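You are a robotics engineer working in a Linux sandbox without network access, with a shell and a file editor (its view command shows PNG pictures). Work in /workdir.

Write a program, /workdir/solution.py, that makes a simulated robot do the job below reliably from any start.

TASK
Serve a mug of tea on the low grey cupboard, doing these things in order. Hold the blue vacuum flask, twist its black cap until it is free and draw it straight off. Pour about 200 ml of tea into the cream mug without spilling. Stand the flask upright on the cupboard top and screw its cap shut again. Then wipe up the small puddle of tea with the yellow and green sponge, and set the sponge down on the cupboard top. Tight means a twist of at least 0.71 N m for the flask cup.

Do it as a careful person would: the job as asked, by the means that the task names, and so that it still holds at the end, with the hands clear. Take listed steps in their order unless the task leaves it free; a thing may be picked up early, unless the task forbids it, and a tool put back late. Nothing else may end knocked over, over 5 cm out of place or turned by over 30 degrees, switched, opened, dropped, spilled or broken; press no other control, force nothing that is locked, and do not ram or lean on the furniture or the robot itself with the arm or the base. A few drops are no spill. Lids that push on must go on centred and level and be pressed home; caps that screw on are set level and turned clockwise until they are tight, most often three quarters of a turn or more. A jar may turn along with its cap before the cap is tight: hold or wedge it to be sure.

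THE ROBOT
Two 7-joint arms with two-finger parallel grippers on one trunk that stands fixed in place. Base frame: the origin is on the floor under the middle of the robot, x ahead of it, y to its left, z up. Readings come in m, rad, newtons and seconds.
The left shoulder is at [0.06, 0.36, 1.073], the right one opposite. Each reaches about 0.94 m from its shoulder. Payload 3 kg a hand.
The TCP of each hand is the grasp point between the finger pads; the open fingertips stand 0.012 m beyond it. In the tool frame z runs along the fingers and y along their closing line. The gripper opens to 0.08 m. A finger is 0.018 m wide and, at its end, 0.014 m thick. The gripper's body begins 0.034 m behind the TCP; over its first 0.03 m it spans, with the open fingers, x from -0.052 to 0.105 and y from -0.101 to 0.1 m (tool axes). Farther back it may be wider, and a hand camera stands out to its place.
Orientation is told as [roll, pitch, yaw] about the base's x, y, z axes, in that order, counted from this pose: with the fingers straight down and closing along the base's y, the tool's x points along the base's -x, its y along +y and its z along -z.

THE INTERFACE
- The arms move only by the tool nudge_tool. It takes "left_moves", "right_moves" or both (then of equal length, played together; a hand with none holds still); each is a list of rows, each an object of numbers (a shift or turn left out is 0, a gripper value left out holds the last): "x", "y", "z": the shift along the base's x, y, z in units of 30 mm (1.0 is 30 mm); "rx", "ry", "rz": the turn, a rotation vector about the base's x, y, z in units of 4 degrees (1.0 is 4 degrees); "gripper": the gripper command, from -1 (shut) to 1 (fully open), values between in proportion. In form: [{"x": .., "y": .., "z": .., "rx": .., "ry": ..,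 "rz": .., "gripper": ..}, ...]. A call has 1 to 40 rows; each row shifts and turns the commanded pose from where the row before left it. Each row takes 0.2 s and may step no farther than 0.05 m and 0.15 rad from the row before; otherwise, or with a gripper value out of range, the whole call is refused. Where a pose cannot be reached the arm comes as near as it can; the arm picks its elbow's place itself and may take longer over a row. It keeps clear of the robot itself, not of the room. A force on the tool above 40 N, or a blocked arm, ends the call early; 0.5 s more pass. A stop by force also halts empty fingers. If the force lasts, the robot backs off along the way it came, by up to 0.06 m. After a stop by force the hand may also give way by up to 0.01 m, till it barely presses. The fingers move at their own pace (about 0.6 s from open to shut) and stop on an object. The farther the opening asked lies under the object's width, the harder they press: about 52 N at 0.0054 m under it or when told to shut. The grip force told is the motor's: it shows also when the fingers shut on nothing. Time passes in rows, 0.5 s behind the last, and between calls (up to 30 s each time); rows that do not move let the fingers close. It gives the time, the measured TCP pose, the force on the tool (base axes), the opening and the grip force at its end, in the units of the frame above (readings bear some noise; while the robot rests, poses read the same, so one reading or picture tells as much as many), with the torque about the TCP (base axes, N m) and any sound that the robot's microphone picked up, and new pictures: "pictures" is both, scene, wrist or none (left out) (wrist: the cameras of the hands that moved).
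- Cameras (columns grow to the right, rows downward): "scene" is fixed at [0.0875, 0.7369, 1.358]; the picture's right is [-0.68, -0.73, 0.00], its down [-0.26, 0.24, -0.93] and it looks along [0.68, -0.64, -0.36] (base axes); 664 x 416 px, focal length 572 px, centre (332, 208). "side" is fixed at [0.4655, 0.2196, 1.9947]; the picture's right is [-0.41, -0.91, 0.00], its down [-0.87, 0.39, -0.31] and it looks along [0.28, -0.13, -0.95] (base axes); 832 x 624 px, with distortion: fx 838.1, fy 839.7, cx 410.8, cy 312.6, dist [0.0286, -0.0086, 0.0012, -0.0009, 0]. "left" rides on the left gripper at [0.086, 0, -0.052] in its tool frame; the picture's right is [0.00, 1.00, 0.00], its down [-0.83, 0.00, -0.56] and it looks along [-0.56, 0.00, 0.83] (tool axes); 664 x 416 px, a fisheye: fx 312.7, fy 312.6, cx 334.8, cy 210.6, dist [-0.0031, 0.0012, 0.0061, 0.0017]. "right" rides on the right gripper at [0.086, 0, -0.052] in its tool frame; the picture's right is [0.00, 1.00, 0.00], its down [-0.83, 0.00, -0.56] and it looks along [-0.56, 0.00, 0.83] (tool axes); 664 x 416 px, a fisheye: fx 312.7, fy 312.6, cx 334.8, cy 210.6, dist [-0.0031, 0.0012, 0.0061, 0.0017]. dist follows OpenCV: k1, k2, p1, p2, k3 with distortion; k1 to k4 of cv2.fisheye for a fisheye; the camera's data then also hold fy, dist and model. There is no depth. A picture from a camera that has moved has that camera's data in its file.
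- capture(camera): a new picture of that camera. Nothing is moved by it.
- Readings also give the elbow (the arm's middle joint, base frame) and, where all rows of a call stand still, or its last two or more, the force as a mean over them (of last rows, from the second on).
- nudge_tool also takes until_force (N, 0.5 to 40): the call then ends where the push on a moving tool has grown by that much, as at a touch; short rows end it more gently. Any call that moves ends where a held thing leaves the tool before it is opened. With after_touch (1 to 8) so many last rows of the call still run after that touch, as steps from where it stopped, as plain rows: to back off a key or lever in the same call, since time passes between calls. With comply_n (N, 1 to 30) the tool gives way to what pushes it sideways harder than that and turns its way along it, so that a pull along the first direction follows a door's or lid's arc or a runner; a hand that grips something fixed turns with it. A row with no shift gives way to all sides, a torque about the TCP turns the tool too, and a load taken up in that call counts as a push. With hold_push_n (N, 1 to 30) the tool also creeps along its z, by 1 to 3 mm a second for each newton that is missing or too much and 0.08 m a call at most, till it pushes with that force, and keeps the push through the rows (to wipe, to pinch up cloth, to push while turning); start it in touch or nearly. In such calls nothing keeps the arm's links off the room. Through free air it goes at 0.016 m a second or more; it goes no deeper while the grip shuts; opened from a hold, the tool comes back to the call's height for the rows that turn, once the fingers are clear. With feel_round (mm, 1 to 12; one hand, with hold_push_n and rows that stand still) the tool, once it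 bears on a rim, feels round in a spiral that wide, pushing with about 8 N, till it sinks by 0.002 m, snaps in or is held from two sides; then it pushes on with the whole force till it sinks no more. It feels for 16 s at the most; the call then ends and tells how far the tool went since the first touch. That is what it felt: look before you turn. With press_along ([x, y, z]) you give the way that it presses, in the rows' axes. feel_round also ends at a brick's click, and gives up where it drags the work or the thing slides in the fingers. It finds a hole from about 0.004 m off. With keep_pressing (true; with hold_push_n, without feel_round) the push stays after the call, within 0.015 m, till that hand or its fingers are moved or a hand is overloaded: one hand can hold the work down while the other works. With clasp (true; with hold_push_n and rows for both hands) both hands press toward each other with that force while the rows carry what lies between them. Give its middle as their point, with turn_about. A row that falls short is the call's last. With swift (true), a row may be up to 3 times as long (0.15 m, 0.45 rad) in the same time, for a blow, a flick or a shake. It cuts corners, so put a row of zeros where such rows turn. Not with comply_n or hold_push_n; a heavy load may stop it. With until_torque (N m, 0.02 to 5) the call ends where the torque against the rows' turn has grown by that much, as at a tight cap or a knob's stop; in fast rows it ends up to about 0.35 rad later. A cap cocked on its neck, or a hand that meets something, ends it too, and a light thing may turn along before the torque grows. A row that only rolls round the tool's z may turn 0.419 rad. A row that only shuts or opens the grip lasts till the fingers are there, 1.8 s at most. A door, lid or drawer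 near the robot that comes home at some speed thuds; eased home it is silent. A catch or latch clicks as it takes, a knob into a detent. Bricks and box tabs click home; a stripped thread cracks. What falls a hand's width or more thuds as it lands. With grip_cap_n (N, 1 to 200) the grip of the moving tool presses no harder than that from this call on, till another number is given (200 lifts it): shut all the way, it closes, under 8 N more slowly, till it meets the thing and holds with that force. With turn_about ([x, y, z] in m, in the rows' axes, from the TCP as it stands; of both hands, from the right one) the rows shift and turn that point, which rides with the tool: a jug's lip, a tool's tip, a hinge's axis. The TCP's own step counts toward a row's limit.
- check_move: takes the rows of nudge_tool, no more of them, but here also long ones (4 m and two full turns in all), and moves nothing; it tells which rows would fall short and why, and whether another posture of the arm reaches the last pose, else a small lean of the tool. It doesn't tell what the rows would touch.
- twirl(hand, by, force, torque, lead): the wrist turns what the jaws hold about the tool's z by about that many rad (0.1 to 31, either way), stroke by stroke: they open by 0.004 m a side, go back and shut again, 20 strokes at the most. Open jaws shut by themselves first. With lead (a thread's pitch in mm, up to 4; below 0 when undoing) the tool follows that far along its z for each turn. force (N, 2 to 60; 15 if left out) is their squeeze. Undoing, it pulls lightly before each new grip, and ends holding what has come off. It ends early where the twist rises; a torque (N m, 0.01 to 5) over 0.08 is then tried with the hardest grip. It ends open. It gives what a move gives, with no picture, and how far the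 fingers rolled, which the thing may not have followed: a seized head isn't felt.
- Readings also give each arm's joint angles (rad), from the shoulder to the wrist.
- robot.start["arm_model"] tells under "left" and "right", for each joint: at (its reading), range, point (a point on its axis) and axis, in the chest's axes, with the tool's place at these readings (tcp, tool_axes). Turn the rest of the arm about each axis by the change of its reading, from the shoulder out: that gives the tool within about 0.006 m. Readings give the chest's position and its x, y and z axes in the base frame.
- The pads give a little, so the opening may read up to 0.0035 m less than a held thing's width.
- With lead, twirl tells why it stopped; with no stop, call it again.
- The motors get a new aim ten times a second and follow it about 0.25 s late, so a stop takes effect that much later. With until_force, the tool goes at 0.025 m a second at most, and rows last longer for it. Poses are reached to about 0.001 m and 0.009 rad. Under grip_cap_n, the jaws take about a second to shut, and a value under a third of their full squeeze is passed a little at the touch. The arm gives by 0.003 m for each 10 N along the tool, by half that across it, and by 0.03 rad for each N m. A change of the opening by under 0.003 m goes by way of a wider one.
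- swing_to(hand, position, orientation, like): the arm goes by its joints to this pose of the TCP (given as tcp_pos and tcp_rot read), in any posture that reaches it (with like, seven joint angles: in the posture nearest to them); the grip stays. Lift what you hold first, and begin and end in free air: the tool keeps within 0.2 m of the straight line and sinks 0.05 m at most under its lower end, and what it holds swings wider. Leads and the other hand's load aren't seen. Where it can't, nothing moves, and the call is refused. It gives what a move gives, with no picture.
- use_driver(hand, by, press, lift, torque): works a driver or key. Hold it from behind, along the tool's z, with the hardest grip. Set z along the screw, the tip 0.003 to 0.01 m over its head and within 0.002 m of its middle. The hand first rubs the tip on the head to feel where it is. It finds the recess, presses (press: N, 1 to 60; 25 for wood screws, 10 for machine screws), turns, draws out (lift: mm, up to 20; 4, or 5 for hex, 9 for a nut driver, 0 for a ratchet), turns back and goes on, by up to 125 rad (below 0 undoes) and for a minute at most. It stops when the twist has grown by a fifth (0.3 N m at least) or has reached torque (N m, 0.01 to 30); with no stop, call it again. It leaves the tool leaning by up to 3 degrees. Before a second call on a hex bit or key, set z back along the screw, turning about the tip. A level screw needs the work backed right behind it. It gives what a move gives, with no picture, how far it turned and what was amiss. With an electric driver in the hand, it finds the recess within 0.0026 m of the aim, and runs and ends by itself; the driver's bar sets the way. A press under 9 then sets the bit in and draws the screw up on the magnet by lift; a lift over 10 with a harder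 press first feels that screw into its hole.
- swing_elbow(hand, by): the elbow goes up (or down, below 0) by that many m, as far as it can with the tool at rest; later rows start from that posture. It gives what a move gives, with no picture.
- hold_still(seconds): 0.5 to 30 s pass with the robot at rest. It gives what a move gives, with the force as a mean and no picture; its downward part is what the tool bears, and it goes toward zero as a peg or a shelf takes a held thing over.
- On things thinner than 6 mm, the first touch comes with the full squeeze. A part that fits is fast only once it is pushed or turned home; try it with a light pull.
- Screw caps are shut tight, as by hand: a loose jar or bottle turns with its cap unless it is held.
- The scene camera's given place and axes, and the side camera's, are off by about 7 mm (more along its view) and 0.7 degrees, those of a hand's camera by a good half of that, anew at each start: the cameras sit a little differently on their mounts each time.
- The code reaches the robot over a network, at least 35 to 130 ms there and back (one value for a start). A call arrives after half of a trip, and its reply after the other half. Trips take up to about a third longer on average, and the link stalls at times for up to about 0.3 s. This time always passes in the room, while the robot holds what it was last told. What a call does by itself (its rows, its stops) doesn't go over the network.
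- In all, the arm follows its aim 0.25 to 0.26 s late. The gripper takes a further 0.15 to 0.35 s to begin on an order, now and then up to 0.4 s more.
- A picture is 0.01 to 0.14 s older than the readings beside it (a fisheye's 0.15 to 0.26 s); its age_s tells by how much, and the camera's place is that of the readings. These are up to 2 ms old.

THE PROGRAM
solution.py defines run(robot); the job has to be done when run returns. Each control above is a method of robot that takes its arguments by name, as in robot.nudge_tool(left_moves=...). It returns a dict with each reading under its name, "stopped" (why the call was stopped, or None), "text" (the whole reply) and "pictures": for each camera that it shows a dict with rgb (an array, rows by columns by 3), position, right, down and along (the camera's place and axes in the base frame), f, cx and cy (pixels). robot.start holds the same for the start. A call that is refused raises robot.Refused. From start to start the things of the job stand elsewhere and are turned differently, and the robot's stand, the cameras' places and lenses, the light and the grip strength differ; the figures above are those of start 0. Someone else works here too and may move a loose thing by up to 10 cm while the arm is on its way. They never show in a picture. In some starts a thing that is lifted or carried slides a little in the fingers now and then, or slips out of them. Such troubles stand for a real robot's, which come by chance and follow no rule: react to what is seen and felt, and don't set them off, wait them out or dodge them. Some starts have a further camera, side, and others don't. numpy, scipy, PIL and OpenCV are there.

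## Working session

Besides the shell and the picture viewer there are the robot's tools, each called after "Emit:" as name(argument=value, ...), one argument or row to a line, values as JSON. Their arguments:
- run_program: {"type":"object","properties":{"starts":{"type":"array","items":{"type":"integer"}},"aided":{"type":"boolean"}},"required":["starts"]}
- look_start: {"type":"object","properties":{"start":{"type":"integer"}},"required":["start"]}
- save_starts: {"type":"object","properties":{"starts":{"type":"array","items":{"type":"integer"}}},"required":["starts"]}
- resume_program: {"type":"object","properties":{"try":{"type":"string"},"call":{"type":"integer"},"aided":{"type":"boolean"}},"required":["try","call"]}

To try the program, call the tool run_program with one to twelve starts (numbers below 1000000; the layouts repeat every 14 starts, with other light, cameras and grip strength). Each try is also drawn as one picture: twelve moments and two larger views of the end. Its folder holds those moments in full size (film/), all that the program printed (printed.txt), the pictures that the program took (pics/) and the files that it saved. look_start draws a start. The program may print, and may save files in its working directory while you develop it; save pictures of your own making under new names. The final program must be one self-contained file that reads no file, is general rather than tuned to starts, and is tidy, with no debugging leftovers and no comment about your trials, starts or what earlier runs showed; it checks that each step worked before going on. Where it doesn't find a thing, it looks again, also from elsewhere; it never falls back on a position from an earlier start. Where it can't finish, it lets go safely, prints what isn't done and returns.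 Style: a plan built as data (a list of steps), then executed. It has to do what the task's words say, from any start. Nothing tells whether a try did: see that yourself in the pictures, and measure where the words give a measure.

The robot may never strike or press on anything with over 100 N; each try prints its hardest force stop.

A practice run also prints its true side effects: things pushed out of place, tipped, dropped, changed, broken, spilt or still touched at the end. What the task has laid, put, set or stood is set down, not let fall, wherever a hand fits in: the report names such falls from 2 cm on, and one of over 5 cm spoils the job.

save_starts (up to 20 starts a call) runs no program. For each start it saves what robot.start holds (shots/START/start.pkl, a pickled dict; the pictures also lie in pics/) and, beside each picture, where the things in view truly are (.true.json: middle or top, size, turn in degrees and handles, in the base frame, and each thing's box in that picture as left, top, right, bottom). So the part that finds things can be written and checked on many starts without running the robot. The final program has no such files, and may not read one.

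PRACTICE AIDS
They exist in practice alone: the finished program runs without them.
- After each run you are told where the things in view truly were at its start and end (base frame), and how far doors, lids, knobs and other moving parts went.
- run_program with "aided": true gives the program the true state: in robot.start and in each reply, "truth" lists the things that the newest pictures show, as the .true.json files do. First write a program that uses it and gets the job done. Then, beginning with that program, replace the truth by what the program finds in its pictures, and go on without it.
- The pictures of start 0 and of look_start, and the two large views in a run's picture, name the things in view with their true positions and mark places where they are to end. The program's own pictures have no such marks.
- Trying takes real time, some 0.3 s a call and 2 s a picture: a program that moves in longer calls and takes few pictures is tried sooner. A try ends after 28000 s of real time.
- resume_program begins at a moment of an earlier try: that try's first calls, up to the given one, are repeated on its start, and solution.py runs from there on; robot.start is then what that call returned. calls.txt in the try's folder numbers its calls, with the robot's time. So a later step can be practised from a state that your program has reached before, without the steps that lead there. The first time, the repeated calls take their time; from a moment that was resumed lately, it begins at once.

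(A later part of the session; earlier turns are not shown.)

```bash
cd /workdir; cut -c1-200 runs/014_start0/log.txt
```

```text
== find the things
1 1s survey nudge r [ 0.6   -0.201  1.33 ] j0.3 w80.3 F[-0.3  0.1 -0.5] Tz0.02
4 4s survey nudge l [0.601 0.203 1.331] j0.3 w79.8 F[ 0.1 -0.4  0.4] Tz0.0
    discover_flask [ 0.819 -0.086  0.802] err [-1 -1  2] 0.87
    find_top [0.848 0.051 0.802] err  -0.00 0.54
    find_mug [ 0.692 -0.053  0.802] err [-3  1  2] 1.03
    find_sponge [0.828 0.35  0.802] err [ 1 -2  2] 0.74 1.00
    find_puddle 558 [0.769 0.14  0.802] 0.3s
== look at the mug
7 11s go swing l [0.563 0.282 1.322] j0.2 w79.8 F[ 0.  -0.6 -0.3] Tz0.01
8 12s go swing l [0.499 0.36  1.282] j-0.0 w79.8 F[-0.1  0.1  0.1] Tz0.02
9 14s take_viewpoi swing r [ 0.718 -0.057  1.095] j0.6 w80.3 F[ 0.1 -0.3  1. ] Tz-0.02
    find_mug [ 0.693 -0.053  0.802] err [-2  1  2] 0.93
    find_handle 108 true 110.0 0.0s
== hold the flask
    plan_station left grasp az -75 spot [ 0.722 -0.249  0.802] az -75 cost 4.7 3.8s
12 22s take_viewpoi swing r [ 0.777 -0.144  1.189] j-0.8 w80.3 F[-0.1 -0.3 -0.2] Tz0.01
13 23s take_viewpoi swing r [ 0.777 -0.144  1.089] j-0.8 w80.3 F[-0.1  0.   0.1] Tz-0.02
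14 25s take_flask swing l [0.579 0.252 1.236] j-0.5 w79.8 F[0.1 0.2 0.5] Tz0.03
15 26s take_flask swing l [0.646 0.153 1.194] j-0.9 w79.8 F[0.1 0.2 0.1] Tz0.04
    find_flask [ 0.819 -0.086  0.802] err [-1 -1  2] 0.81
18 29s take_flask swing l [0.709 0.073 1.142] j-1.4 w79.8 F[ 0.  -0.4 -0.5] Tz-0.01
    find_flask [ 0.819 -0.086  0.802] err [-1 -1  2] 0.81
21 32s take_flask swing l [0.763 0.014 1.069] j-1.9 w79.8 F[ 0.2 -0.6  0. ] Tz0.02
    find_flask [ 0.819 -0.086  0.802] err [-1 -1  2] 0.81
24 35s take_flask swing l [ 0.801 -0.02   0.967] j-2.3 w79.8 F[ 0.5  0.  -1. ] Tz0.01
    refine_flask [ 0.818 -0.084  0.801] err [-2  1  1] 0.57
27 38s close_on_fla nudge l [ 0.802 -0.023  0.966] j-2.3 w79.8 F[-0.1  0.1 -0.5] Tz-0.01
    refine_flask [ 0.818 -0.084  0.801] err [-2  1  1] 0.60
30 40s close_on_fla nudge l [ 0.809 -0.047  0.965] j-2.3 w79.8 F[0.1 0.7 0.3] Tz-0.01
    refine_flask [ 0.818 -0.084  0.801] err [-2  1  1] 0.48
33 44s close_on_fla nudge l [ 0.817 -0.081  0.965] j-2.2 w79.8 F[0.2 0.5 0.3] Tz0.01
34 46s close_on_fla nudge l [ 0.817 -0.081  0.965] j-2.2 w73.0 F[0.53 0.23 0.01] Tz-0.03 vacuum @[38  0  4] t0
== stand the flask where both hands reach it
36 48s carry_flask nudge l [ 0.817 -0.081  0.969] j-2.2 w73.0 F[-0.2  0.4 -7.8] Tz0.01 vacuum @[38  0  5] t0
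37 56s carry_flask nudge l [ 0.722 -0.247  0.985] j-2.4 w73.0 F[-0.6 -0.7 -6.7] Tz0.0 vacuum @[39  1  5] t1
38 58s carry_flask hold_ l [ 0.722 -0.247  0.985] j-2.4 w73.0 F[ 0.29 -0.04 -7.57] Tz0.0 vacuum @[39  1  5] t1
39 60s set_flask_do hold_ l [ 0.722 -0.247  0.985] j-2.4 w73.0 F[-0.21 -0.12 -7.42] Tz-0.01 vacuum @[39  1  5] t1
40 62s set_flask_do nudge l [ 0.722 -0.247  0.966] j-2.4 w73.0 F[ 0.5 -0.7 -4.8] Tz0.03 vacuum @[39  0  5] t1 stopped in row 9 (left hand): the force on the tool changed by as much
41 64s set_flask_do hold_ l [ 0.722 -0.247  0.966] j-2.4 w73.0 F[ 0.45 -0.49 -5.06] Tz0.01 vacuum @[39  0  5] t1
42 64s set_flask_do nudge l [ 0.722 -0.247  0.966] j-2.4 w73.0 F[ 0.7 -0.8 -2.4] Tz-0.02 vacuum @[39  0  5] t1
43 66s set_flask_do hold_ l [ 0.722 -0.247  0.966] j-2.4 w73.0 F[ 0.49 -0.33 -1.42] Tz0.01 vacuum @[39  0  5] t1
44 68s set_flask_do nudge l [ 0.722 -0.247  0.966] j-2.4 w80.0 F[ 0.42 -0.07 -0.7 ] Tz0.01
46 70s close_on_fla nudge l [ 0.71  -0.207  0.965] j-2.5 w80.0 F[ 0.1 -0.6  0.1] Tz0.02
    refine_flask [ 0.723 -0.252  0.801] err [-2  0  1] 0.49
49 74s close_on_fla nudge l [ 0.723 -0.248  0.965] j-2.4 w80.0 F[ 0.3  1.2 -0.6] Tz0.01
50 76s close_on_fla nudge l [ 0.723 -0.248  0.966] j-2.4 w73.3 F[1.13 0.39 0.14] Tz0.0 vacuum @[39  0  4] t0
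52 78s flask_stands hold_ l [ 0.723 -0.248  0.966] j-2.4 w73.3 F[ 1.25  0.63 -0.2 ] Tz0.01 vacuum @[39  0  4] t0
== twist the cap free
53 80s go swing r [ 0.757 -0.172  1.161] j-0.9 w80.3 F[0.3 0.4 0.2] Tz0.01
54 83s go swing r [ 0.724 -0.251  1.121] j0.0 w80.3 F[ 0.4 -0.7  0.3] Tz0.0
55 84s reach_over_f nudge r [ 0.723 -0.251  1.121] j0.0 w80.3 F[-0.7  0.2 -0.2] Tz0.01
56 88s unscrew_cap nudge r [ 0.723 -0.251  1.044] j0.0 w80.3 F[ 0.4 -0.1  0.3] Tz0.03
57 90s grip_cap nudge r [ 0.723 -0.252  1.043] j1.0 w80.3 F[0.5 1.1 0.4] Tz0.02
58 91s grip_cap nudge r [ 0.723 -0.252  1.043] j1.0 w73.4 F[0.15 0.17 0.06] Tz0.0 flask c@[-1  0 11] t0 y119.0
59 92s grip_cap hold_ r [ 0.723 -0.252  1.043] j1.0 w73.4 F[0.07 0.1  0.12] Tz-0.01 flask c@[-1  0 11] t0 y119.0 l [ 0.723 -0.248  0.966] j-2.4 w73.3 F[0.3  0.4  0.02] Tz0.03 vacuum @[39  0  5] t0
60 93s grip_cap hold_ r [ 0.723 -0.252  1.043] j1.0 w73.4 F[0.53 0.35 0.  ] Tz-0.04 flask c@[-1  0 11] t0 y119.0 l [ 0.723 -0.248  0.966] j-2.4 w73.3 F[ 0.08  0.17 -0.03] Tz0.02 vacuum @[39  0  5] t0
61 94s grip_cap nudge r [ 0.723 -0.252  1.043] j1.0 w73.4 F[0.8 0.6 0.7] Tz0.0 flask c@[-1  0 11] t0 y119.0
62 98s undo_cap nudge r [ 0.723 -0.252  1.044] j0.5 w73.4 F[-0.3 -2.5  2.9] Tz-0.12 flask c@[-1  0 12] t0 y147.0
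63 102s undo_cap nudge r [ 0.724 -0.252  1.045] j-1.9 w73.4 F[ 0.8 -4.3  0.3] Tz-0.05 flask c@[-1  0 11] t0 y-69.0
64 103s grip_cap nudge r [ 0.724 -0.251  1.045] j-1.9 w79.8 F[ 0.33 -1.37  0.5 ] Tz-0.03
65 104s grip_cap hold_ l [ 0.723 -0.248  0.966] j-2.4 w73.3 F[-0.23  0.36 -0.05] Tz-0.01 vacuum @[39  0  5] t0
66 112s grip_cap nudge r [ 0.724 -0.252  1.044] j2.1 w79.8 F[-0.4  0.1  0.2] Tz0.02
67 114s grip_cap nudge r [ 0.724 -0.253  1.045] j2.1 w73.1 F[ 0.63 -0.56  0.11] Tz-0.01 flask c@[ 0  0 11] t0 y-69.0
68 115s grip_cap hold_ r [ 0.724 -0.253  1.045] j2.1 w73.1 F[ 1.23 -0.8  -0.26] Tz0.0 flask c@[ 0  0 11] t0 y-69.0 l [ 0.723 -0.249  0.966] j-2.4 w73.3 F[-0.36  0.87  0.24] Tz-0.02 vacuum @[39  0  4] 
69 116s grip_cap hold_ r [ 0.724 -0.253  1.045] j2.1 w73.1 F[ 1.23 -1.02 -0.06] Tz0.0 flask c@[ 0  0 11] t0 y-69.0 l [ 0.723 -0.249  0.966] j-2.4 w73.3 F[-0.86  0.64 -0.04] Tz-0.01 vacuum @[39  0  4] 
70 118s grip_cap nudge r [ 0.724 -0.252  1.045] j2.1 w73.1 F[ 0.9 -1.9  0.7] Tz0.03 flask c@[-1  0 11] t0 y-69.0
71 125s undo_cap nudge r [ 0.724 -0.252  1.048] j-2.6 w73.1 F[ 1.8 -3.4 -0.4] Tz0.06 flask c@[ 0  0 11] t0 y-142.0
72 127s cap_is_free nudge r [ 0.725 -0.252  1.057] j-2.6 w73.1 F[ 0.  -1.1 -0.6] Tz-0.02 flask c@[ 0  0 11] t0 y-143.0
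== draw the cap off
73 130s draw_cap_off nudge r [ 0.725 -0.251  1.119] j-2.6 w73.1 F[ 0.  -0.1 -1. ] Tz0.01 flask c@[-1  0 11] t0 y-143.0
74 131s cap_is_held hold_ r [ 0.725 -0.251  1.119] j-2.6 w73.1 F[-0.01 -0.11 -0.62] Tz-0.03 flask c@[-1  0 11] t0 y-143.0 l [ 0.723 -0.248  0.966] j-2.4 w73.3 F[0.02 0.94 0.05] Tz0.01 vacuum @[40  0  
    find_cap_slide 0 0.0s
== bring the flask to the mug
76 134s take_viewpoi swing r [ 0.713 -0.242  1.218] j-1.6 w73.1 F[ 0.6 -0.2 -0.3] Tz0.02 flask c@[ 0  0 11] t26 y163.0
    find_mug [ 0.715 -0.159  0.801] err [  20 -105    1] 0.49
79 137s carry_flask nudge l [ 0.724 -0.249  0.97 ] j-2.4 w73.3 F[-0.4  0.3 -7.1] Tz0.02 vacuum @[39  0  4] t0
80 145s carry_flask nudge l [ 0.563 -0.212  0.986] j-2.7 w73.3 F[ 0.5  0.  -6.8] Tz-0.02 vacuum @[39  0  4] t0
81 147s carry_flask hold_ r [ 0.713 -0.242  1.218] j-1.6 w73.1 F[ 0.04  0.11 -0.48] Tz-0.01 flask c@[ 0  0 11] t26 y163.0 l [ 0.563 -0.212  0.986] j-2.7 w73.3 F[ 0.02  0.17 -7.22] Tz0.05 vacuum @[39  
    find_mug [ 0.694 -0.053  0.801] err [0 0 1] 1.25
84 156s carry_flask nudge l [ 0.592 -0.048  0.983] j-2.5 w73.2 F[-0.2  0.2 -7.1] Tz0.02 vacuum @[42 -1  4] t0
85 157s carry_flask hold_ r [ 0.713 -0.242  1.218] j-1.6 w73.1 F[-0.03 -0.06 -0.68] Tz-0.04 flask c@[ 0  0 11] t26 y163.0 l [ 0.592 -0.048  0.983] j-2.5 w73.2 F[ 0.03  0.01 -7.02] Tz-0.02 vacuum @[42 
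    find_mug [ 0.694 -0.054  0.801] err [0 0 1] 1.09
88 160s carry_flask nudge l [ 0.589 -0.05   0.988] j-2.5 w73.2 F[ 0.4  1.  -7. ] Tz-0.02 vacuum @[42  0  3] t0
89 161s carry_flask hold_ r [ 0.713 -0.242  1.218] j-1.6 w73.1 F[-0.03 -0.15 -0.36] Tz-0.02 flask c@[ 0  0 11] t26 y163.0 l [ 0.589 -0.05   0.988] j-2.5 w73.2 F[-0.1   0.12 -7.37] Tz0.0 vacuum @[42  0
90 163s flask_is_car hold_ r [ 0.713 -0.242  1.218] j-1.6 w73.1 F[-0.1  0.  -0.3] Tz-0.01 flask c@[ 0  0 11] t26 y163.0 l [ 0.589 -0.05   0.988] j-2.5 w73.2 F[ 0.09 -0.17 -7.18] Tz-0.01 vacuum @[42  0
== pour the tea
91 166s tip_flask nudge l [ 0.6   -0.05   0.982] j-1.7 w73.2 F[-0.9  0.9 -6.9] Tz0.03 vacuum @[42  0  4] t47
92 196s pour_tea hold_ r [ 0.713 -0.242  1.218] j-1.6 w73.1 F[-0.01 -0.04 -0.49] Tz-0.04 flask c@[ 0  0 11] t26 y163.0 l [ 0.6   -0.05   0.982] j-1.7 w73.2 F[ 0.    0.03 -7.09] Tz0.02 vacuum @[43  0  
    find_mug [ 0.694 -0.054  0.801] err [0 0 1] 1.14
95 199s tip_flask nudge l [ 0.599 -0.05   0.983] j-1.7 w73.2 F[ 0.7 -0.4 -7.3] Tz0.02 vacuum @[42  0  4] t50
96 202s pour_tea hold_ r [ 0.713 -0.242  1.218] j-1.6 w73.1 F[ 0.06  0.07 -0.56] Tz-0.01 flask c@[ 0  0 11] t26 y163.0 l [ 0.599 -0.05   0.983] j-1.7 w73.2 F[-0.11 -0.15 -7.24] Tz0.0 vacuum @[42  0  3
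97 203s tip_flask nudge l [ 0.597 -0.051  0.983] j-1.6 w73.2 F[-0.7  0.6 -7.1] Tz0.03 vacuum @[42  0  3] t52
98 206s pour_tea hold_ r [ 0.713 -0.242  1.218] j-1.6 w73.1 F[ 0.12 -0.01 -0.58] Tz0.0 flask c@[ 0  0 11] t26 y163.0 l [ 0.597 -0.051  0.983] j-1.6 w73.2 F[ 0.08  0.   -7.04] Tz0.0 vacuum @[42  0  3] 
99 208s tip_flask nudge l [ 0.595 -0.051  0.984] j-1.6 w73.2 F[-0.3  0.1 -7. ] Tz0.01 vacuum @[42  0  3] t54
100 211s pour_tea hold_ r [ 0.713 -0.242  1.218] j-1.6 w73.1 F[-0.03  0.   -0.48] Tz0.02 flask c@[ 0  0 11] t26 y163.0 l [ 0.596 -0.05   0.984] j-1.6 w73.2 F[-0.03 -0.02 -7.18] Tz0.03 vacuum @[43  0  
101 212s tip_flask nudge l [ 0.595 -0.05   0.984] j-1.6 w73.2 F[-0.1  0.1 -7.7] Tz-0.03 vacuum @[42  0  3] t56
102 215s pour_tea hold_ r [ 0.713 -0.242  1.218] j-1.6 w73.1 F[ 0.12 -0.08 -0.32] Tz-0.01 flask c@[ 0  0 11] t26 y163.0 l [ 0.595 -0.05   0.984] j-1.6 w73.2 F[-0.12 -0.03 -7.14] Tz0.04 vacuum @[42  0 
103 216s tip_flask nudge l [ 0.595 -0.051  0.98 ] j-1.5 w73.2 F[-0.5  0.1 -6.7] Tz0.0 vacuum @[42  0  4] t58
104 219s pour_tea hold_ r [ 0.713 -0.242  1.218] j-1.6 w73.1 F[ 0.    0.01 -0.59] Tz0.0 flask c@[ 0  0 11] t26 y163.0 l [ 0.595 -0.051  0.98 ] j-1.5 w73.2 F[ 0.01  0.03 -7.18] Tz0.0 vacuum @[42  0  4]
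105 220s tip_flask nudge l [ 0.594 -0.05   0.976] j-1.5 w73.2 F[-0.4  0.2 -7. ] Tz-0.03 vacuum @[43  0  4] t60
106 223s pour_tea hold_ r [ 0.713 -0.242  1.218] j-1.6 w73.1 F[ 0.1   0.09 -0.48] Tz0.0 flask c@[ 0  0 11] t26 y163.0 l [ 0.594 -0.05   0.976] j-1.5 w73.2 F[ 0.03  0.05 -6.97] Tz-0.03 vacuum @[43  0  
107 225s tip_flask nudge l [ 0.593 -0.05   0.971] j-1.5 w73.2 F[-1.3  0.4 -7.4] Tz0.01 vacuum @[42  0  4] t62
108 228s pour_tea hold_ r [ 0.713 -0.242  1.218] j-1.6 w73.1 F[-0.04  0.08 -0.39] Tz0.01 flask c@[ 0  0 11] t26 y163.0 l [ 0.593 -0.05   0.971] j-1.5 w73.2 F[ 0.11 -0.07 -7.22] Tz0.04 vacuum @[42  0  
109 229s tip_flask nudge l [ 0.592 -0.05   0.966] j-1.5 w73.2 F[-0.1  0.6 -7.4] Tz-0.03 vacuum @[42  0  4] t64
110 232s pour_tea hold_ r [ 0.713 -0.242  1.218] j-1.6 w73.1 F[ 0.   -0.09 -0.7 ] Tz0.01 flask c@[ 0  0 11] t26 y163.0 l [ 0.592 -0.05   0.966] j-1.5 w73.2 F[-0.04  0.05 -7.07] Tz-0.01 vacuum @[42  0 
111 233s tip_flask nudge l [ 0.591 -0.051  0.959] j-1.4 w73.2 F[-0.1 -0.7 -7.8] Tz0.01 vacuum @[42  0  3] t66
112 236s pour_tea hold_ r [ 0.713 -0.242  1.218] j-1.6 w73.1 F[-0.03  0.   -0.38] Tz0.02 flask c@[ 0  0 11] t26 y163.0 l [ 0.592 -0.051  0.959] j-1.4 w73.2 F[ 0.25 -0.06 -7.01] Tz-0.01 vacuum @[43  0 
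113 237s tip_flask nudge l [ 0.592 -0.051  0.951] j-1.4 w73.2 F[-0.4  0.1 -7.6] Tz-0.01 vacuum @[42  0  3] t68
114 240s pour_tea hold_ r [ 0.713 -0.242  1.218] j-1.6 w73.1 F[-0.01  0.07 -0.53] Tz0.01 flask c@[ 0  0 11] t26 y163.0 l [ 0.592 -0.051  0.951] j-1.4 w73.2 F[ 0.03 -0.1  -7.  ] Tz-0.04 vacuum @[42  0 
115 242s tip_flask nudge l [ 0.592 -0.05   0.943] j-1.4 w73.2 F[-0.4 -0.3 -7.4] Tz-0.02 vacuum @[42  0  4] t70
116 245s pour_tea hold_ r [ 0.713 -0.242  1.218] j-1.6 w73.1 F[ 0.34  0.02 -0.45] Tz0.0 flask c@[ 0  0 11] t26 y163.0 l [ 0.592 -0.05   0.943] j-1.4 w73.2 F[-0.05  0.09 -7.06] Tz0.03 vacuum @[43  0  4
117 246s tip_flask nudge l [ 0.592 -0.05   0.934] j-1.4 w73.2 F[-0.3 -1.  -6.5] Tz0.0 vacuum @[42  0  3] t72
118 249s pour_tea hold_ r [ 0.713 -0.242  1.218] j-1.6 w73.1 F[ 0.04  0.14 -0.49] Tz0.0 flask c@[ 0  0 11] t26 y163.0 l [ 0.592 -0.05   0.934] j-1.4 w73.2 F[ 0.21 -0.08 -7.09] Tz0.02 vacuum @[42  0  4
119 250s tip_flask nudge l [ 0.591 -0.05   0.932] j-1.3 w72.8 F[-0.1  0.7 -7. ] Tz0.01 vacuum @[42  0  4] t74
120 253s pour_tea hold_ r [ 0.713 -0.242  1.218] j-1.6 w73.1 F[-0.05 -0.02 -0.57] Tz0.01 flask c@[ 0  0 11] t26 y163.0 l [ 0.591 -0.05   0.932] j-1.3 w72.8 F[ 0.03  0.2  -7.1 ] Tz0.0 vacuum @[42  0  4
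121 254s tip_flask nudge l [ 0.591 -0.05   0.93 ] j-1.3 w73.1 F[ 0.6 -0.2 -7.1] Tz0.02 vacuum @[42  0  4] t76
122 257s pour_tea hold_ r [ 0.713 -0.242  1.218] j-1.6 w73.1 F[ 0.03 -0.06 -0.66] Tz0.04 flask c@[ 0  0 11] t26 y163.0 l [ 0.591 -0.05   0.93 ] j-1.3 w72.9 F[ 0.01 -0.09 -7.11] Tz0.02 vacuum @[42  0  
123 258s tip_flask nudge l [ 0.593 -0.05   0.928] j-1.3 w73.2 F[ 0.7  0.  -6.5] Tz-0.03 vacuum @[42  0  4] t78
124 261s pour_tea hold_ r [ 0.713 -0.242  1.218] j-1.6 w73.1 F[-0.08  0.05 -0.62] Tz0.02 flask c@[ 0  0 11] t26 y163.0 l [ 0.593 -0.05   0.928] j-1.3 w73.0 F[-0.29  0.07 -7.17] Tz0.0 vacuum @[43 -1  4
125 263s tip_flask nudge l [ 0.593 -0.05   0.927] j-1.2 w72.8 F[-0.2 -0.2 -7. ] Tz0.0 vacuum @[43  0  3] t80
126 266s pour_tea hold_ r [ 0.713 -0.242  1.218] j-1.6 w73.1 F[-0.06 -0.01 -0.56] Tz0.01 flask c@[ 0  0 11] t26 y163.0 l [ 0.593 -0.05   0.927] j-1.2 w72.8 F[-0.04  0.13 -7.14] Tz-0.03 vacuum @[43  0 
127 267s tip_flask nudge l [ 0.593 -0.05   0.931] j-1.2 w72.8 F[ 0.2 -1.  -6.4] Tz-0.01 vacuum @[43  0  3] t82
128 270s pour_tea hold_ r [ 0.713 -0.242  1.218] j-1.6 w73.1 F[ 0.06 -0.07 -0.45] Tz-0.03 flask c@[ 0  0 11] t26 y163.0 l [ 0.593 -0.05   0.931] j-1.2 w72.8 F[-0.09 -0.15 -6.96] Tz0.01 vacuum @[43  0 
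129 271s tip_flask nudge l [ 0.594 -0.05   0.934] j-1.2 w72.8 F[-0.1 -1.3 -6.8] Tz0.0 vacuum @[43  0  3] t84
130 274s pour_tea hold_ r [ 0.713 -0.242  1.218] j-1.6 w73.1 F[ 0.04 -0.06 -0.62] Tz0.01 flask c@[ 0  0 11] t26 y163.0 l [ 0.593 -0.05   0.934] j-1.2 w72.8 F[ 0.18  0.09 -6.38] Tz-0.02 vacuum @[43  0 
131 287s pour_tea hold_ r [ 0.713 -0.242  1.218] j-1.6 w73.1 F[ 0.06 -0.02 -0.46] Tz-0.01 flask c@[ 0  0 11] t26 y163.0 l [ 0.593 -0.05   0.934] j-1.2 w72.8 F[ 0.    0.   -6.18] Tz-0.03 vacuum @[43  0
132 288s tip_flask nudge l [ 0.595 -0.051  0.934] j-1.1 w72.8 F[-0.8 -0.5 -5.5] Tz0.0 vacuum @[42  0  4] t86
133 291s pour_tea hold_ r [ 0.713 -0.242  1.218] j-1.6 w73.1 F[ 0.21  0.   -0.45] Tz0.02 flask c@[ 0  0 11] t26 y163.0 l [ 0.595 -0.05   0.934] j-1.1 w72.8 F[ 0.01  0.06 -5.87] Tz-0.01 vacuum @[42  0 
134 304s pour_tea hold_ r [ 0.713 -0.242  1.218] j-1.6 w73.1 F[ 0.02  0.01 -0.48] Tz0.01 flask c@[ 0  0 11] t26 y163.0 l [ 0.595 -0.05   0.934] j-1.1 w72.8 F[-0.07 -0.09 -5.53] Tz-0.02 vacuum @[42  0 
135 304s tip_flask nudge l [ 0.595 -0.05   0.934] j-1.1 w72.8 F[-0.5 -0.4 -5.1] Tz-0.01 vacuum @[42  0  4] t87
136 308s pour_tea hold_ r [ 0.713 -0.242  1.218] j-1.6 w73.1 F[-0.18  0.21 -0.47] Tz0.02 flask c@[ 0  0 11] t26 y163.0 l [ 0.595 -0.05   0.934] j-1.1 w72.8 F[-0.04 -0.07 -5.41] Tz-0.01 vacuum @[42  0 
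137 320s pour_tea hold_ r [ 0.713 -0.242  1.218] j-1.6 w73.1 F[ 0.02  0.03 -0.47] Tz0.03 flask c@[ 0  0 11] t26 y163.0 l [ 0.595 -0.05   0.934] j-1.1 w72.8 F[ 0.07 -0.01 -5.27] Tz0.0 vacuum @[42  0  4
138 321s tip_flask nudge l [ 0.595 -0.05   0.934] j-1.1 w72.8 F[ 1.1 -0.9 -5.2] Tz0.01 vacuum @[42  0  4] t87
139 324s pour_tea hold_ r [ 0.713 -0.242  1.218] j-1.6 w73.1 F[-0.05 -0.1  -0.62] Tz0.04 flask c@[ 0  0 11] t26 y163.0 l [ 0.595 -0.05   0.934] j-1.1 w72.8 F[ 0.05 -0.08 -4.87] Tz-0.03 vacuum @[42  0 
140 336s pour_tea hold_ r [ 0.713 -0.242  1.218] j-1.6 w73.1 F[-0.11  0.03 -0.55] Tz0.0 flask c@[ 0  0 11] t26 y163.0 l [ 0.595 -0.05   0.934] j-1.1 w72.8 F[-0.05 -0.01 -5.02] Tz0.04 vacuum @[42  0  4
141 339s right_flask nudge l [ 0.593 -0.049  0.942] j-1.2 w72.8 F[-0.2  0.1 -5.6] Tz0.01 vacuum @[43  0  4] t78
142 344s right_flask nudge l [ 0.59  -0.051  0.999] j-2.5 w72.8 F[-0.5  0.3 -5.6] Tz-0.02 vacuum @[42  0  3] t1
143 364s pour_tea hold_ r [ 0.713 -0.242  1.218] j-1.6 w73.1 F[-0.01  0.   -0.53] Tz0.02 flask c@[ 0  0 11] t26 y163.0 l [ 0.59  -0.051  0.999] j-2.5 w72.8 F[ 0.01 -0.05 -4.96] Tz0.01 vacuum @[42  0  
>>> 217 ml of tea are in the mug
== stand the flask upright
144 379s carry_flask nudge l [ 0.722 -0.248  0.984] j-2.4 w72.5 F[-0.1 -0.7 -5.1] Tz0.0 vacuum @[47  0  3] t0
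145 381s carry_flask hold_ r [ 0.713 -0.242  1.218] j-1.6 w73.1 F[-0.22  0.33 -0.52] Tz-0.01 flask c@[ 0  0 11] t26 y163.0 l [ 0.723 -0.247  0.985] j-2.4 w72.5 F[-0.02  0.05 -4.95] Tz0.0 vacuum @[47  
146 382s set_flask_do hold_ r [ 0.713 -0.242  1.218] j-1.6 w73.1 F[ 0.1  -0.04 -0.54] Tz0.02 flask c@[ 0  0 11] t26 y163.0 l [ 0.723 -0.247  0.985] j-2.4 w72.5 F[-0.39  0.01 -5.23] Tz-0.02 vacuum @[47
147 384s set_flask_do nudge l [ 0.723 -0.247  0.973] j-2.4 w72.5 F[ 0.1 -0.5 -3. ] Tz-0.03 vacuum @[46  0  4] t0 stopped in row 6 (left hand): the force on the tool changed by as much
148 386s set_flask_do hold_ r [ 0.713 -0.242  1.218] j-1.6 w73.1 F[-0.11 -0.07 -0.26] Tz0.02 flask c@[ 0  0 11] t26 y163.0 l [ 0.723 -0.247  0.973] j-2.4 w72.5 F[-0.05 -0.11 -4.54] Tz0.01 vacuum @[46 
149 386s set_flask_do nudge l [ 0.723 -0.247  0.973] j-2.4 w72.5 F[-1.   0.4 -2.8] Tz0.01 vacuum @[46  0  4] t0
150 388s set_flask_do hold_ r [ 0.713 -0.242  1.218] j-1.6 w73.1 F[-0.1   0.08 -0.47] Tz0.02 flask c@[ 0  0 11] t26 y163.0 l [ 0.723 -0.247  0.973] j-2.4 w72.5 F[-0.3   0.13 -1.64] Tz0.01 vacuum @[46 
151 389s set_flask_do nudge l [ 0.723 -0.247  0.973] j-2.4 w72.5 F[-0.9  0.9 -0.5] Tz0.02 vacuum @[46  0  3] t0
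152 390s set_flask_do hold_ r [ 0.713 -0.242  1.218] j-1.6 w73.1 F[-0.09  0.03 -0.39] Tz0.03 flask c@[ 0  0 11] t26 y163.0 l [ 0.723 -0.247  0.973] j-2.4 w72.5 F[-0.38  0.09 -0.46] Tz-0.02 vacuum @[46
153 392s set_flask_do nudge l [ 0.723 -0.248  0.974] j-2.4 w80.0 F[ 0.03  0.54 -0.88] Tz0.01 MOVED vacuum flask [ 0.724 -0.25   0.927]->[ 0.721 -0.252  0.926]
155 395s close_on_fla nudge l [ 0.713 -0.208  0.965] j-2.5 w80.0 F[ 0.  -0.7 -0.6] Tz-0.01
    refine_flask [ 0.72  -0.251  0.801] err [-1  1  1] 0.49
158 398s close_on_fla nudge l [ 0.719 -0.248  0.964] j-2.4 w80.0 F[-0.1  0.1 -0.9] Tz0.02
159 400s close_on_fla nudge l [ 0.719 -0.248  0.964] j-2.4 w72.8 F[ 0.51 -0.14  0.22] Tz-0.02 vacuum @[37  0  4] t0
161 402s flask_stands hold_ r [ 0.713 -0.242  1.218] j-1.6 w73.1 F[-0.03  0.19 -0.34] Tz-0.01 flask c@[ 0  0 11] t26 y163.0 l [ 0.719 -0.248  0.964] j-2.4 w72.8 F[0.89 0.02 0.25] Tz-0.01 vacuum @[37  
== set the cap on
162 406s go swing r [ 0.72  -0.251  1.122] j0.0 w73.1 F[ 0.1  0.3 -0.7] Tz-0.02 flask c@[ 0  0 11] t0 y74.0
163 406s reach_over_f nudge r [ 0.719 -0.25   1.121] j0.0 w73.1 F[ 0.  -0.3 -0.1] Tz-0.03 flask c@[ 0  0 11] t0 y74.0
164 411s seat_cap nudge r [ 0.719 -0.252  1.047] j0.0 w73.1 F[ 0.4 -0.2  0. ] Tz-0.03 flask c@[ 0  0 11] t0 y74.0 stopped in row 21 (right hand): the force on the tool changed by as mu
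== screw the cap shut
165 412s screw_cap_sh nudge r [ 0.719 -0.251  1.047] j0.0 w79.9 F[ 0.18 -0.22 -0.11] Tz-0.03
166 413s screw_cap_sh hold_ l [ 0.718 -0.248  0.964] j-2.4 w72.8 F[0.39 0.29 0.23] Tz0.03 vacuum @[37  0  4] t0
167 414s screw_cap_sh nudge r [ 0.719 -0.251  1.047] j0.0 w79.9 F[-1.  -0.2  0.6] Tz0.0
168 451s screw_cap_sh twirl r [ 0.719 -0.252  1.044] j-1.0 w79.9 F[ 0.72 -0.05 -0.19] Tz0.0 fingers rolled: 5.847 strokes: 5 stopped: the twist at the wrist rose to the torque asked for
169 452s screw_cap_sh nudge r [ 0.719 -0.252  1.044] j-1.0 w72.1 F[ 0.78 -0.27  0.  ] Tz0.02 flask c@[ 0  0 12] t0 y74.0
170 453s screw_cap_sh hold_ r [ 0.719 -0.252  1.044] j-1.0 w72.1 F[ 1.04 -0.16 -0.04] Tz0.01 flask c@[ 0  0 12] t0 y74.0 l [ 0.718 -0.248  0.964] j-2.4 w72.8 F[-1.51 -0.52  0.04] Tz-0.03 vacuum @[37  
171 454s screw_cap_sh nudge r [ 0.719 -0.252  1.044] j-1.0 w72.1 F[ 0.5 -0.4  0.2] Tz0.22 flask c@[ 0  0 12] t0 y74.0
172 455s screw_cap_sh nudge r [ 0.719 -0.252  1.044] j-1.0 w72.1 F[-0.1  0.1 -0.5] Tz0.42 flask c@[ 0  0 12] t0 y73.0
173 456s screw_cap_sh nudge r [ 0.719 -0.252  1.044] j-1.0 w72.1 F[ 0.  -0.1 -0.1] Tz0.58 flask c@[ 0  0 12] t0 y73.0
174 457s screw_cap_sh nudge r [ 0.719 -0.252  1.044] j-1.0 w72.1 F[-0.4 -1.  -0.4] Tz0.98 flask c@[ 0 -1 12] t0 y72.0
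== let go of the cap
175 458s release_cap nudge r [ 0.719 -0.252  1.044] j-1.0 w79.9 F[-0.1  -0.38 -0.07] Tz0.01
176 460s release_cap hold_ l [ 0.719 -0.247  0.964] j-2.4 w72.8 F[ 0.68  1.01 -0.19] Tz0.01 vacuum @[37  0  5] t0
177 461s release_cap nudge r [ 0.72  -0.25   1.123] j-1.0 w79.9 F[-1.7  0.4  0. ] Tz-0.03
178 462s go swing r [ 0.621 -0.309  1.221] j-0.5 w79.9 F[ 0.3 -0.4 -0.5] Tz0.03
179 464s go swing r [ 0.499 -0.36   1.281] j-0.0 w79.9 F[-0.3  0.2 -0.4] Tz-0.01
== let go of the flask
180 465s release_flas nudge l [ 0.718 -0.247  0.964] j-2.4 w80.0 F[ 0.06 -0.23  0.11] Tz0.01
182 468s release_flas nudge l [ 0.702 -0.186  0.965] j-2.5 w80.0 F[0.4 0.  0.6] Tz-0.05
    refine_flask [ 0.715 -0.252  0.801] err [-2  1  1] 0.59
== look at the puddle
185 471s go swing l [ 0.702 -0.186  1.065] j-2.4 w80.0 F[0.  0.7 0. ] Tz0.0
186 473s go swing l [0.645 0.016 1.224] j-1.2 w80.0 F[-0.7  0.5  0.5] Tz0.0
187 476s go swing l [0.499 0.36  1.282] j-0.0 w80.0 F[-0.7 -0.4  0. ] Tz-0.02
188 477s take_viewpoi swing l [0.658 0.271 1.164] j0.0 w80.0 F[ 1.2 -0.1 -0.2] Tz-0.05
189 479s take_viewpoi swing l [0.747 0.146 1.   ] j0.1 w80.0 F[-0.1 -0.8  1.3] Tz0.01
    find_puddle 571 [0.77  0.142 0.801] 0.1s
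== look for the sponge
192 481s take_viewpoi swing l [0.805 0.35  0.999] j0.0 w80.0 F[ 0.1  0.  -1.4] Tz0.0
    find_sponge [0.825 0.353 0.801] err [-2  1  1] 0.74 0.71
== take the sponge
195 485s go swing l [0.818 0.355 0.953] j-1.2 w80.0 F[ 0.1 -0.1 -0.7] Tz-0.03
196 488s go swing l [0.825 0.352 0.906] j-2.4 w80.0 F[-0.1 -0.3 -0.4] Tz-0.03
    find_sponge [0.827 0.355 0.801] err [0 3 1] 0.74 0.69
199 493s take_sponge nudge l [0.826 0.355 0.822] j-2.4 w80.0 F[0.  1.2 0.8] Tz0.0
200 497s take_sponge nudge l [0.827 0.355 0.822] j-2.4 w40.5 F[-0.01  0.    0.13] Tz0.02 sponge@[-2  0  5] tNone
== wipe the puddle
202 504s wipe nudge l [0.787 0.101 0.84 ] j-2.1 w38.9 F[-0.2  0.1 -0.3] Tz-0.01 sponge@[-2  0  6] tNone
203 506s wipe nudge l [0.785 0.101 0.821] j-2.1 w38.9 F[-1.2 -0.2  1.7] Tz0.01 sponge@[-2  0  5] tNone stopped in row 6 (left hand): the force on the tool changed by as much
204 514s wipe nudge l [0.791 0.148 0.818] j-2.1 w39.1 F[-1.3  1.6  4.3] Tz0.02 sponge@[-2 -1  2] tNone
205 515s wipe nudge l [0.81  0.127 0.818] j-2.1 w39.1 F[-1.5  2.1  5.3] Tz0.02 sponge@[-2 -1  1] tNone
206 516s wipe nudge l [0.809 0.125 0.832] j-2.1 w38.9 F[ 0.1  0.  -1. ] Tz-0.01 sponge@[-2  0  5] tNone
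== set the sponge down
207 522s lay_sponge_d nudge l [0.828 0.356 0.841] j-2.4 w38.9 F[ 0.5 -0.4 -0.6] Tz0.02 sponge@[-2  0  7] tNone
208 524s release_spon nudge l [0.828 0.357 0.822] j-2.4 w38.9 F[-0.3 -0.2  0.1] Tz0.01 sponge@[-1  0  5] tNone stopped in row 7 (left hand): the force on the tool changed by as much
209 526s release_spon nudge l [0.828 0.357 0.821] j-2.4 w79.5 F[-0.07  0.19  0.11] Tz0.0
211 528s release_spon nudge l [0.829 0.357 0.907] j-2.4 w79.5 F[ 0.1 -0.1 -0.1] Tz0.02
    find_sponge [0.826 0.358 0.801] err [-1  3  1] 0.73 0.70
== leave the top dry
214 532s take_viewpoi swing l [0.769 0.164 1.   ] j-1.3 w79.5 F[-0.2  0.5  0.3] Tz0.0
    find_puddle 0  0.1s
== draw the hands back
217 535s go swing l [0.665 0.269 1.172] j-0.7 w79.5 F[-0.5  0.5 -0.1] Tz-0.02
218 537s go swing l [0.5   0.359 1.282] j-0.0 w79.5 F[-1.5  0.6  0.7] Tz-0.01
>>> done
```

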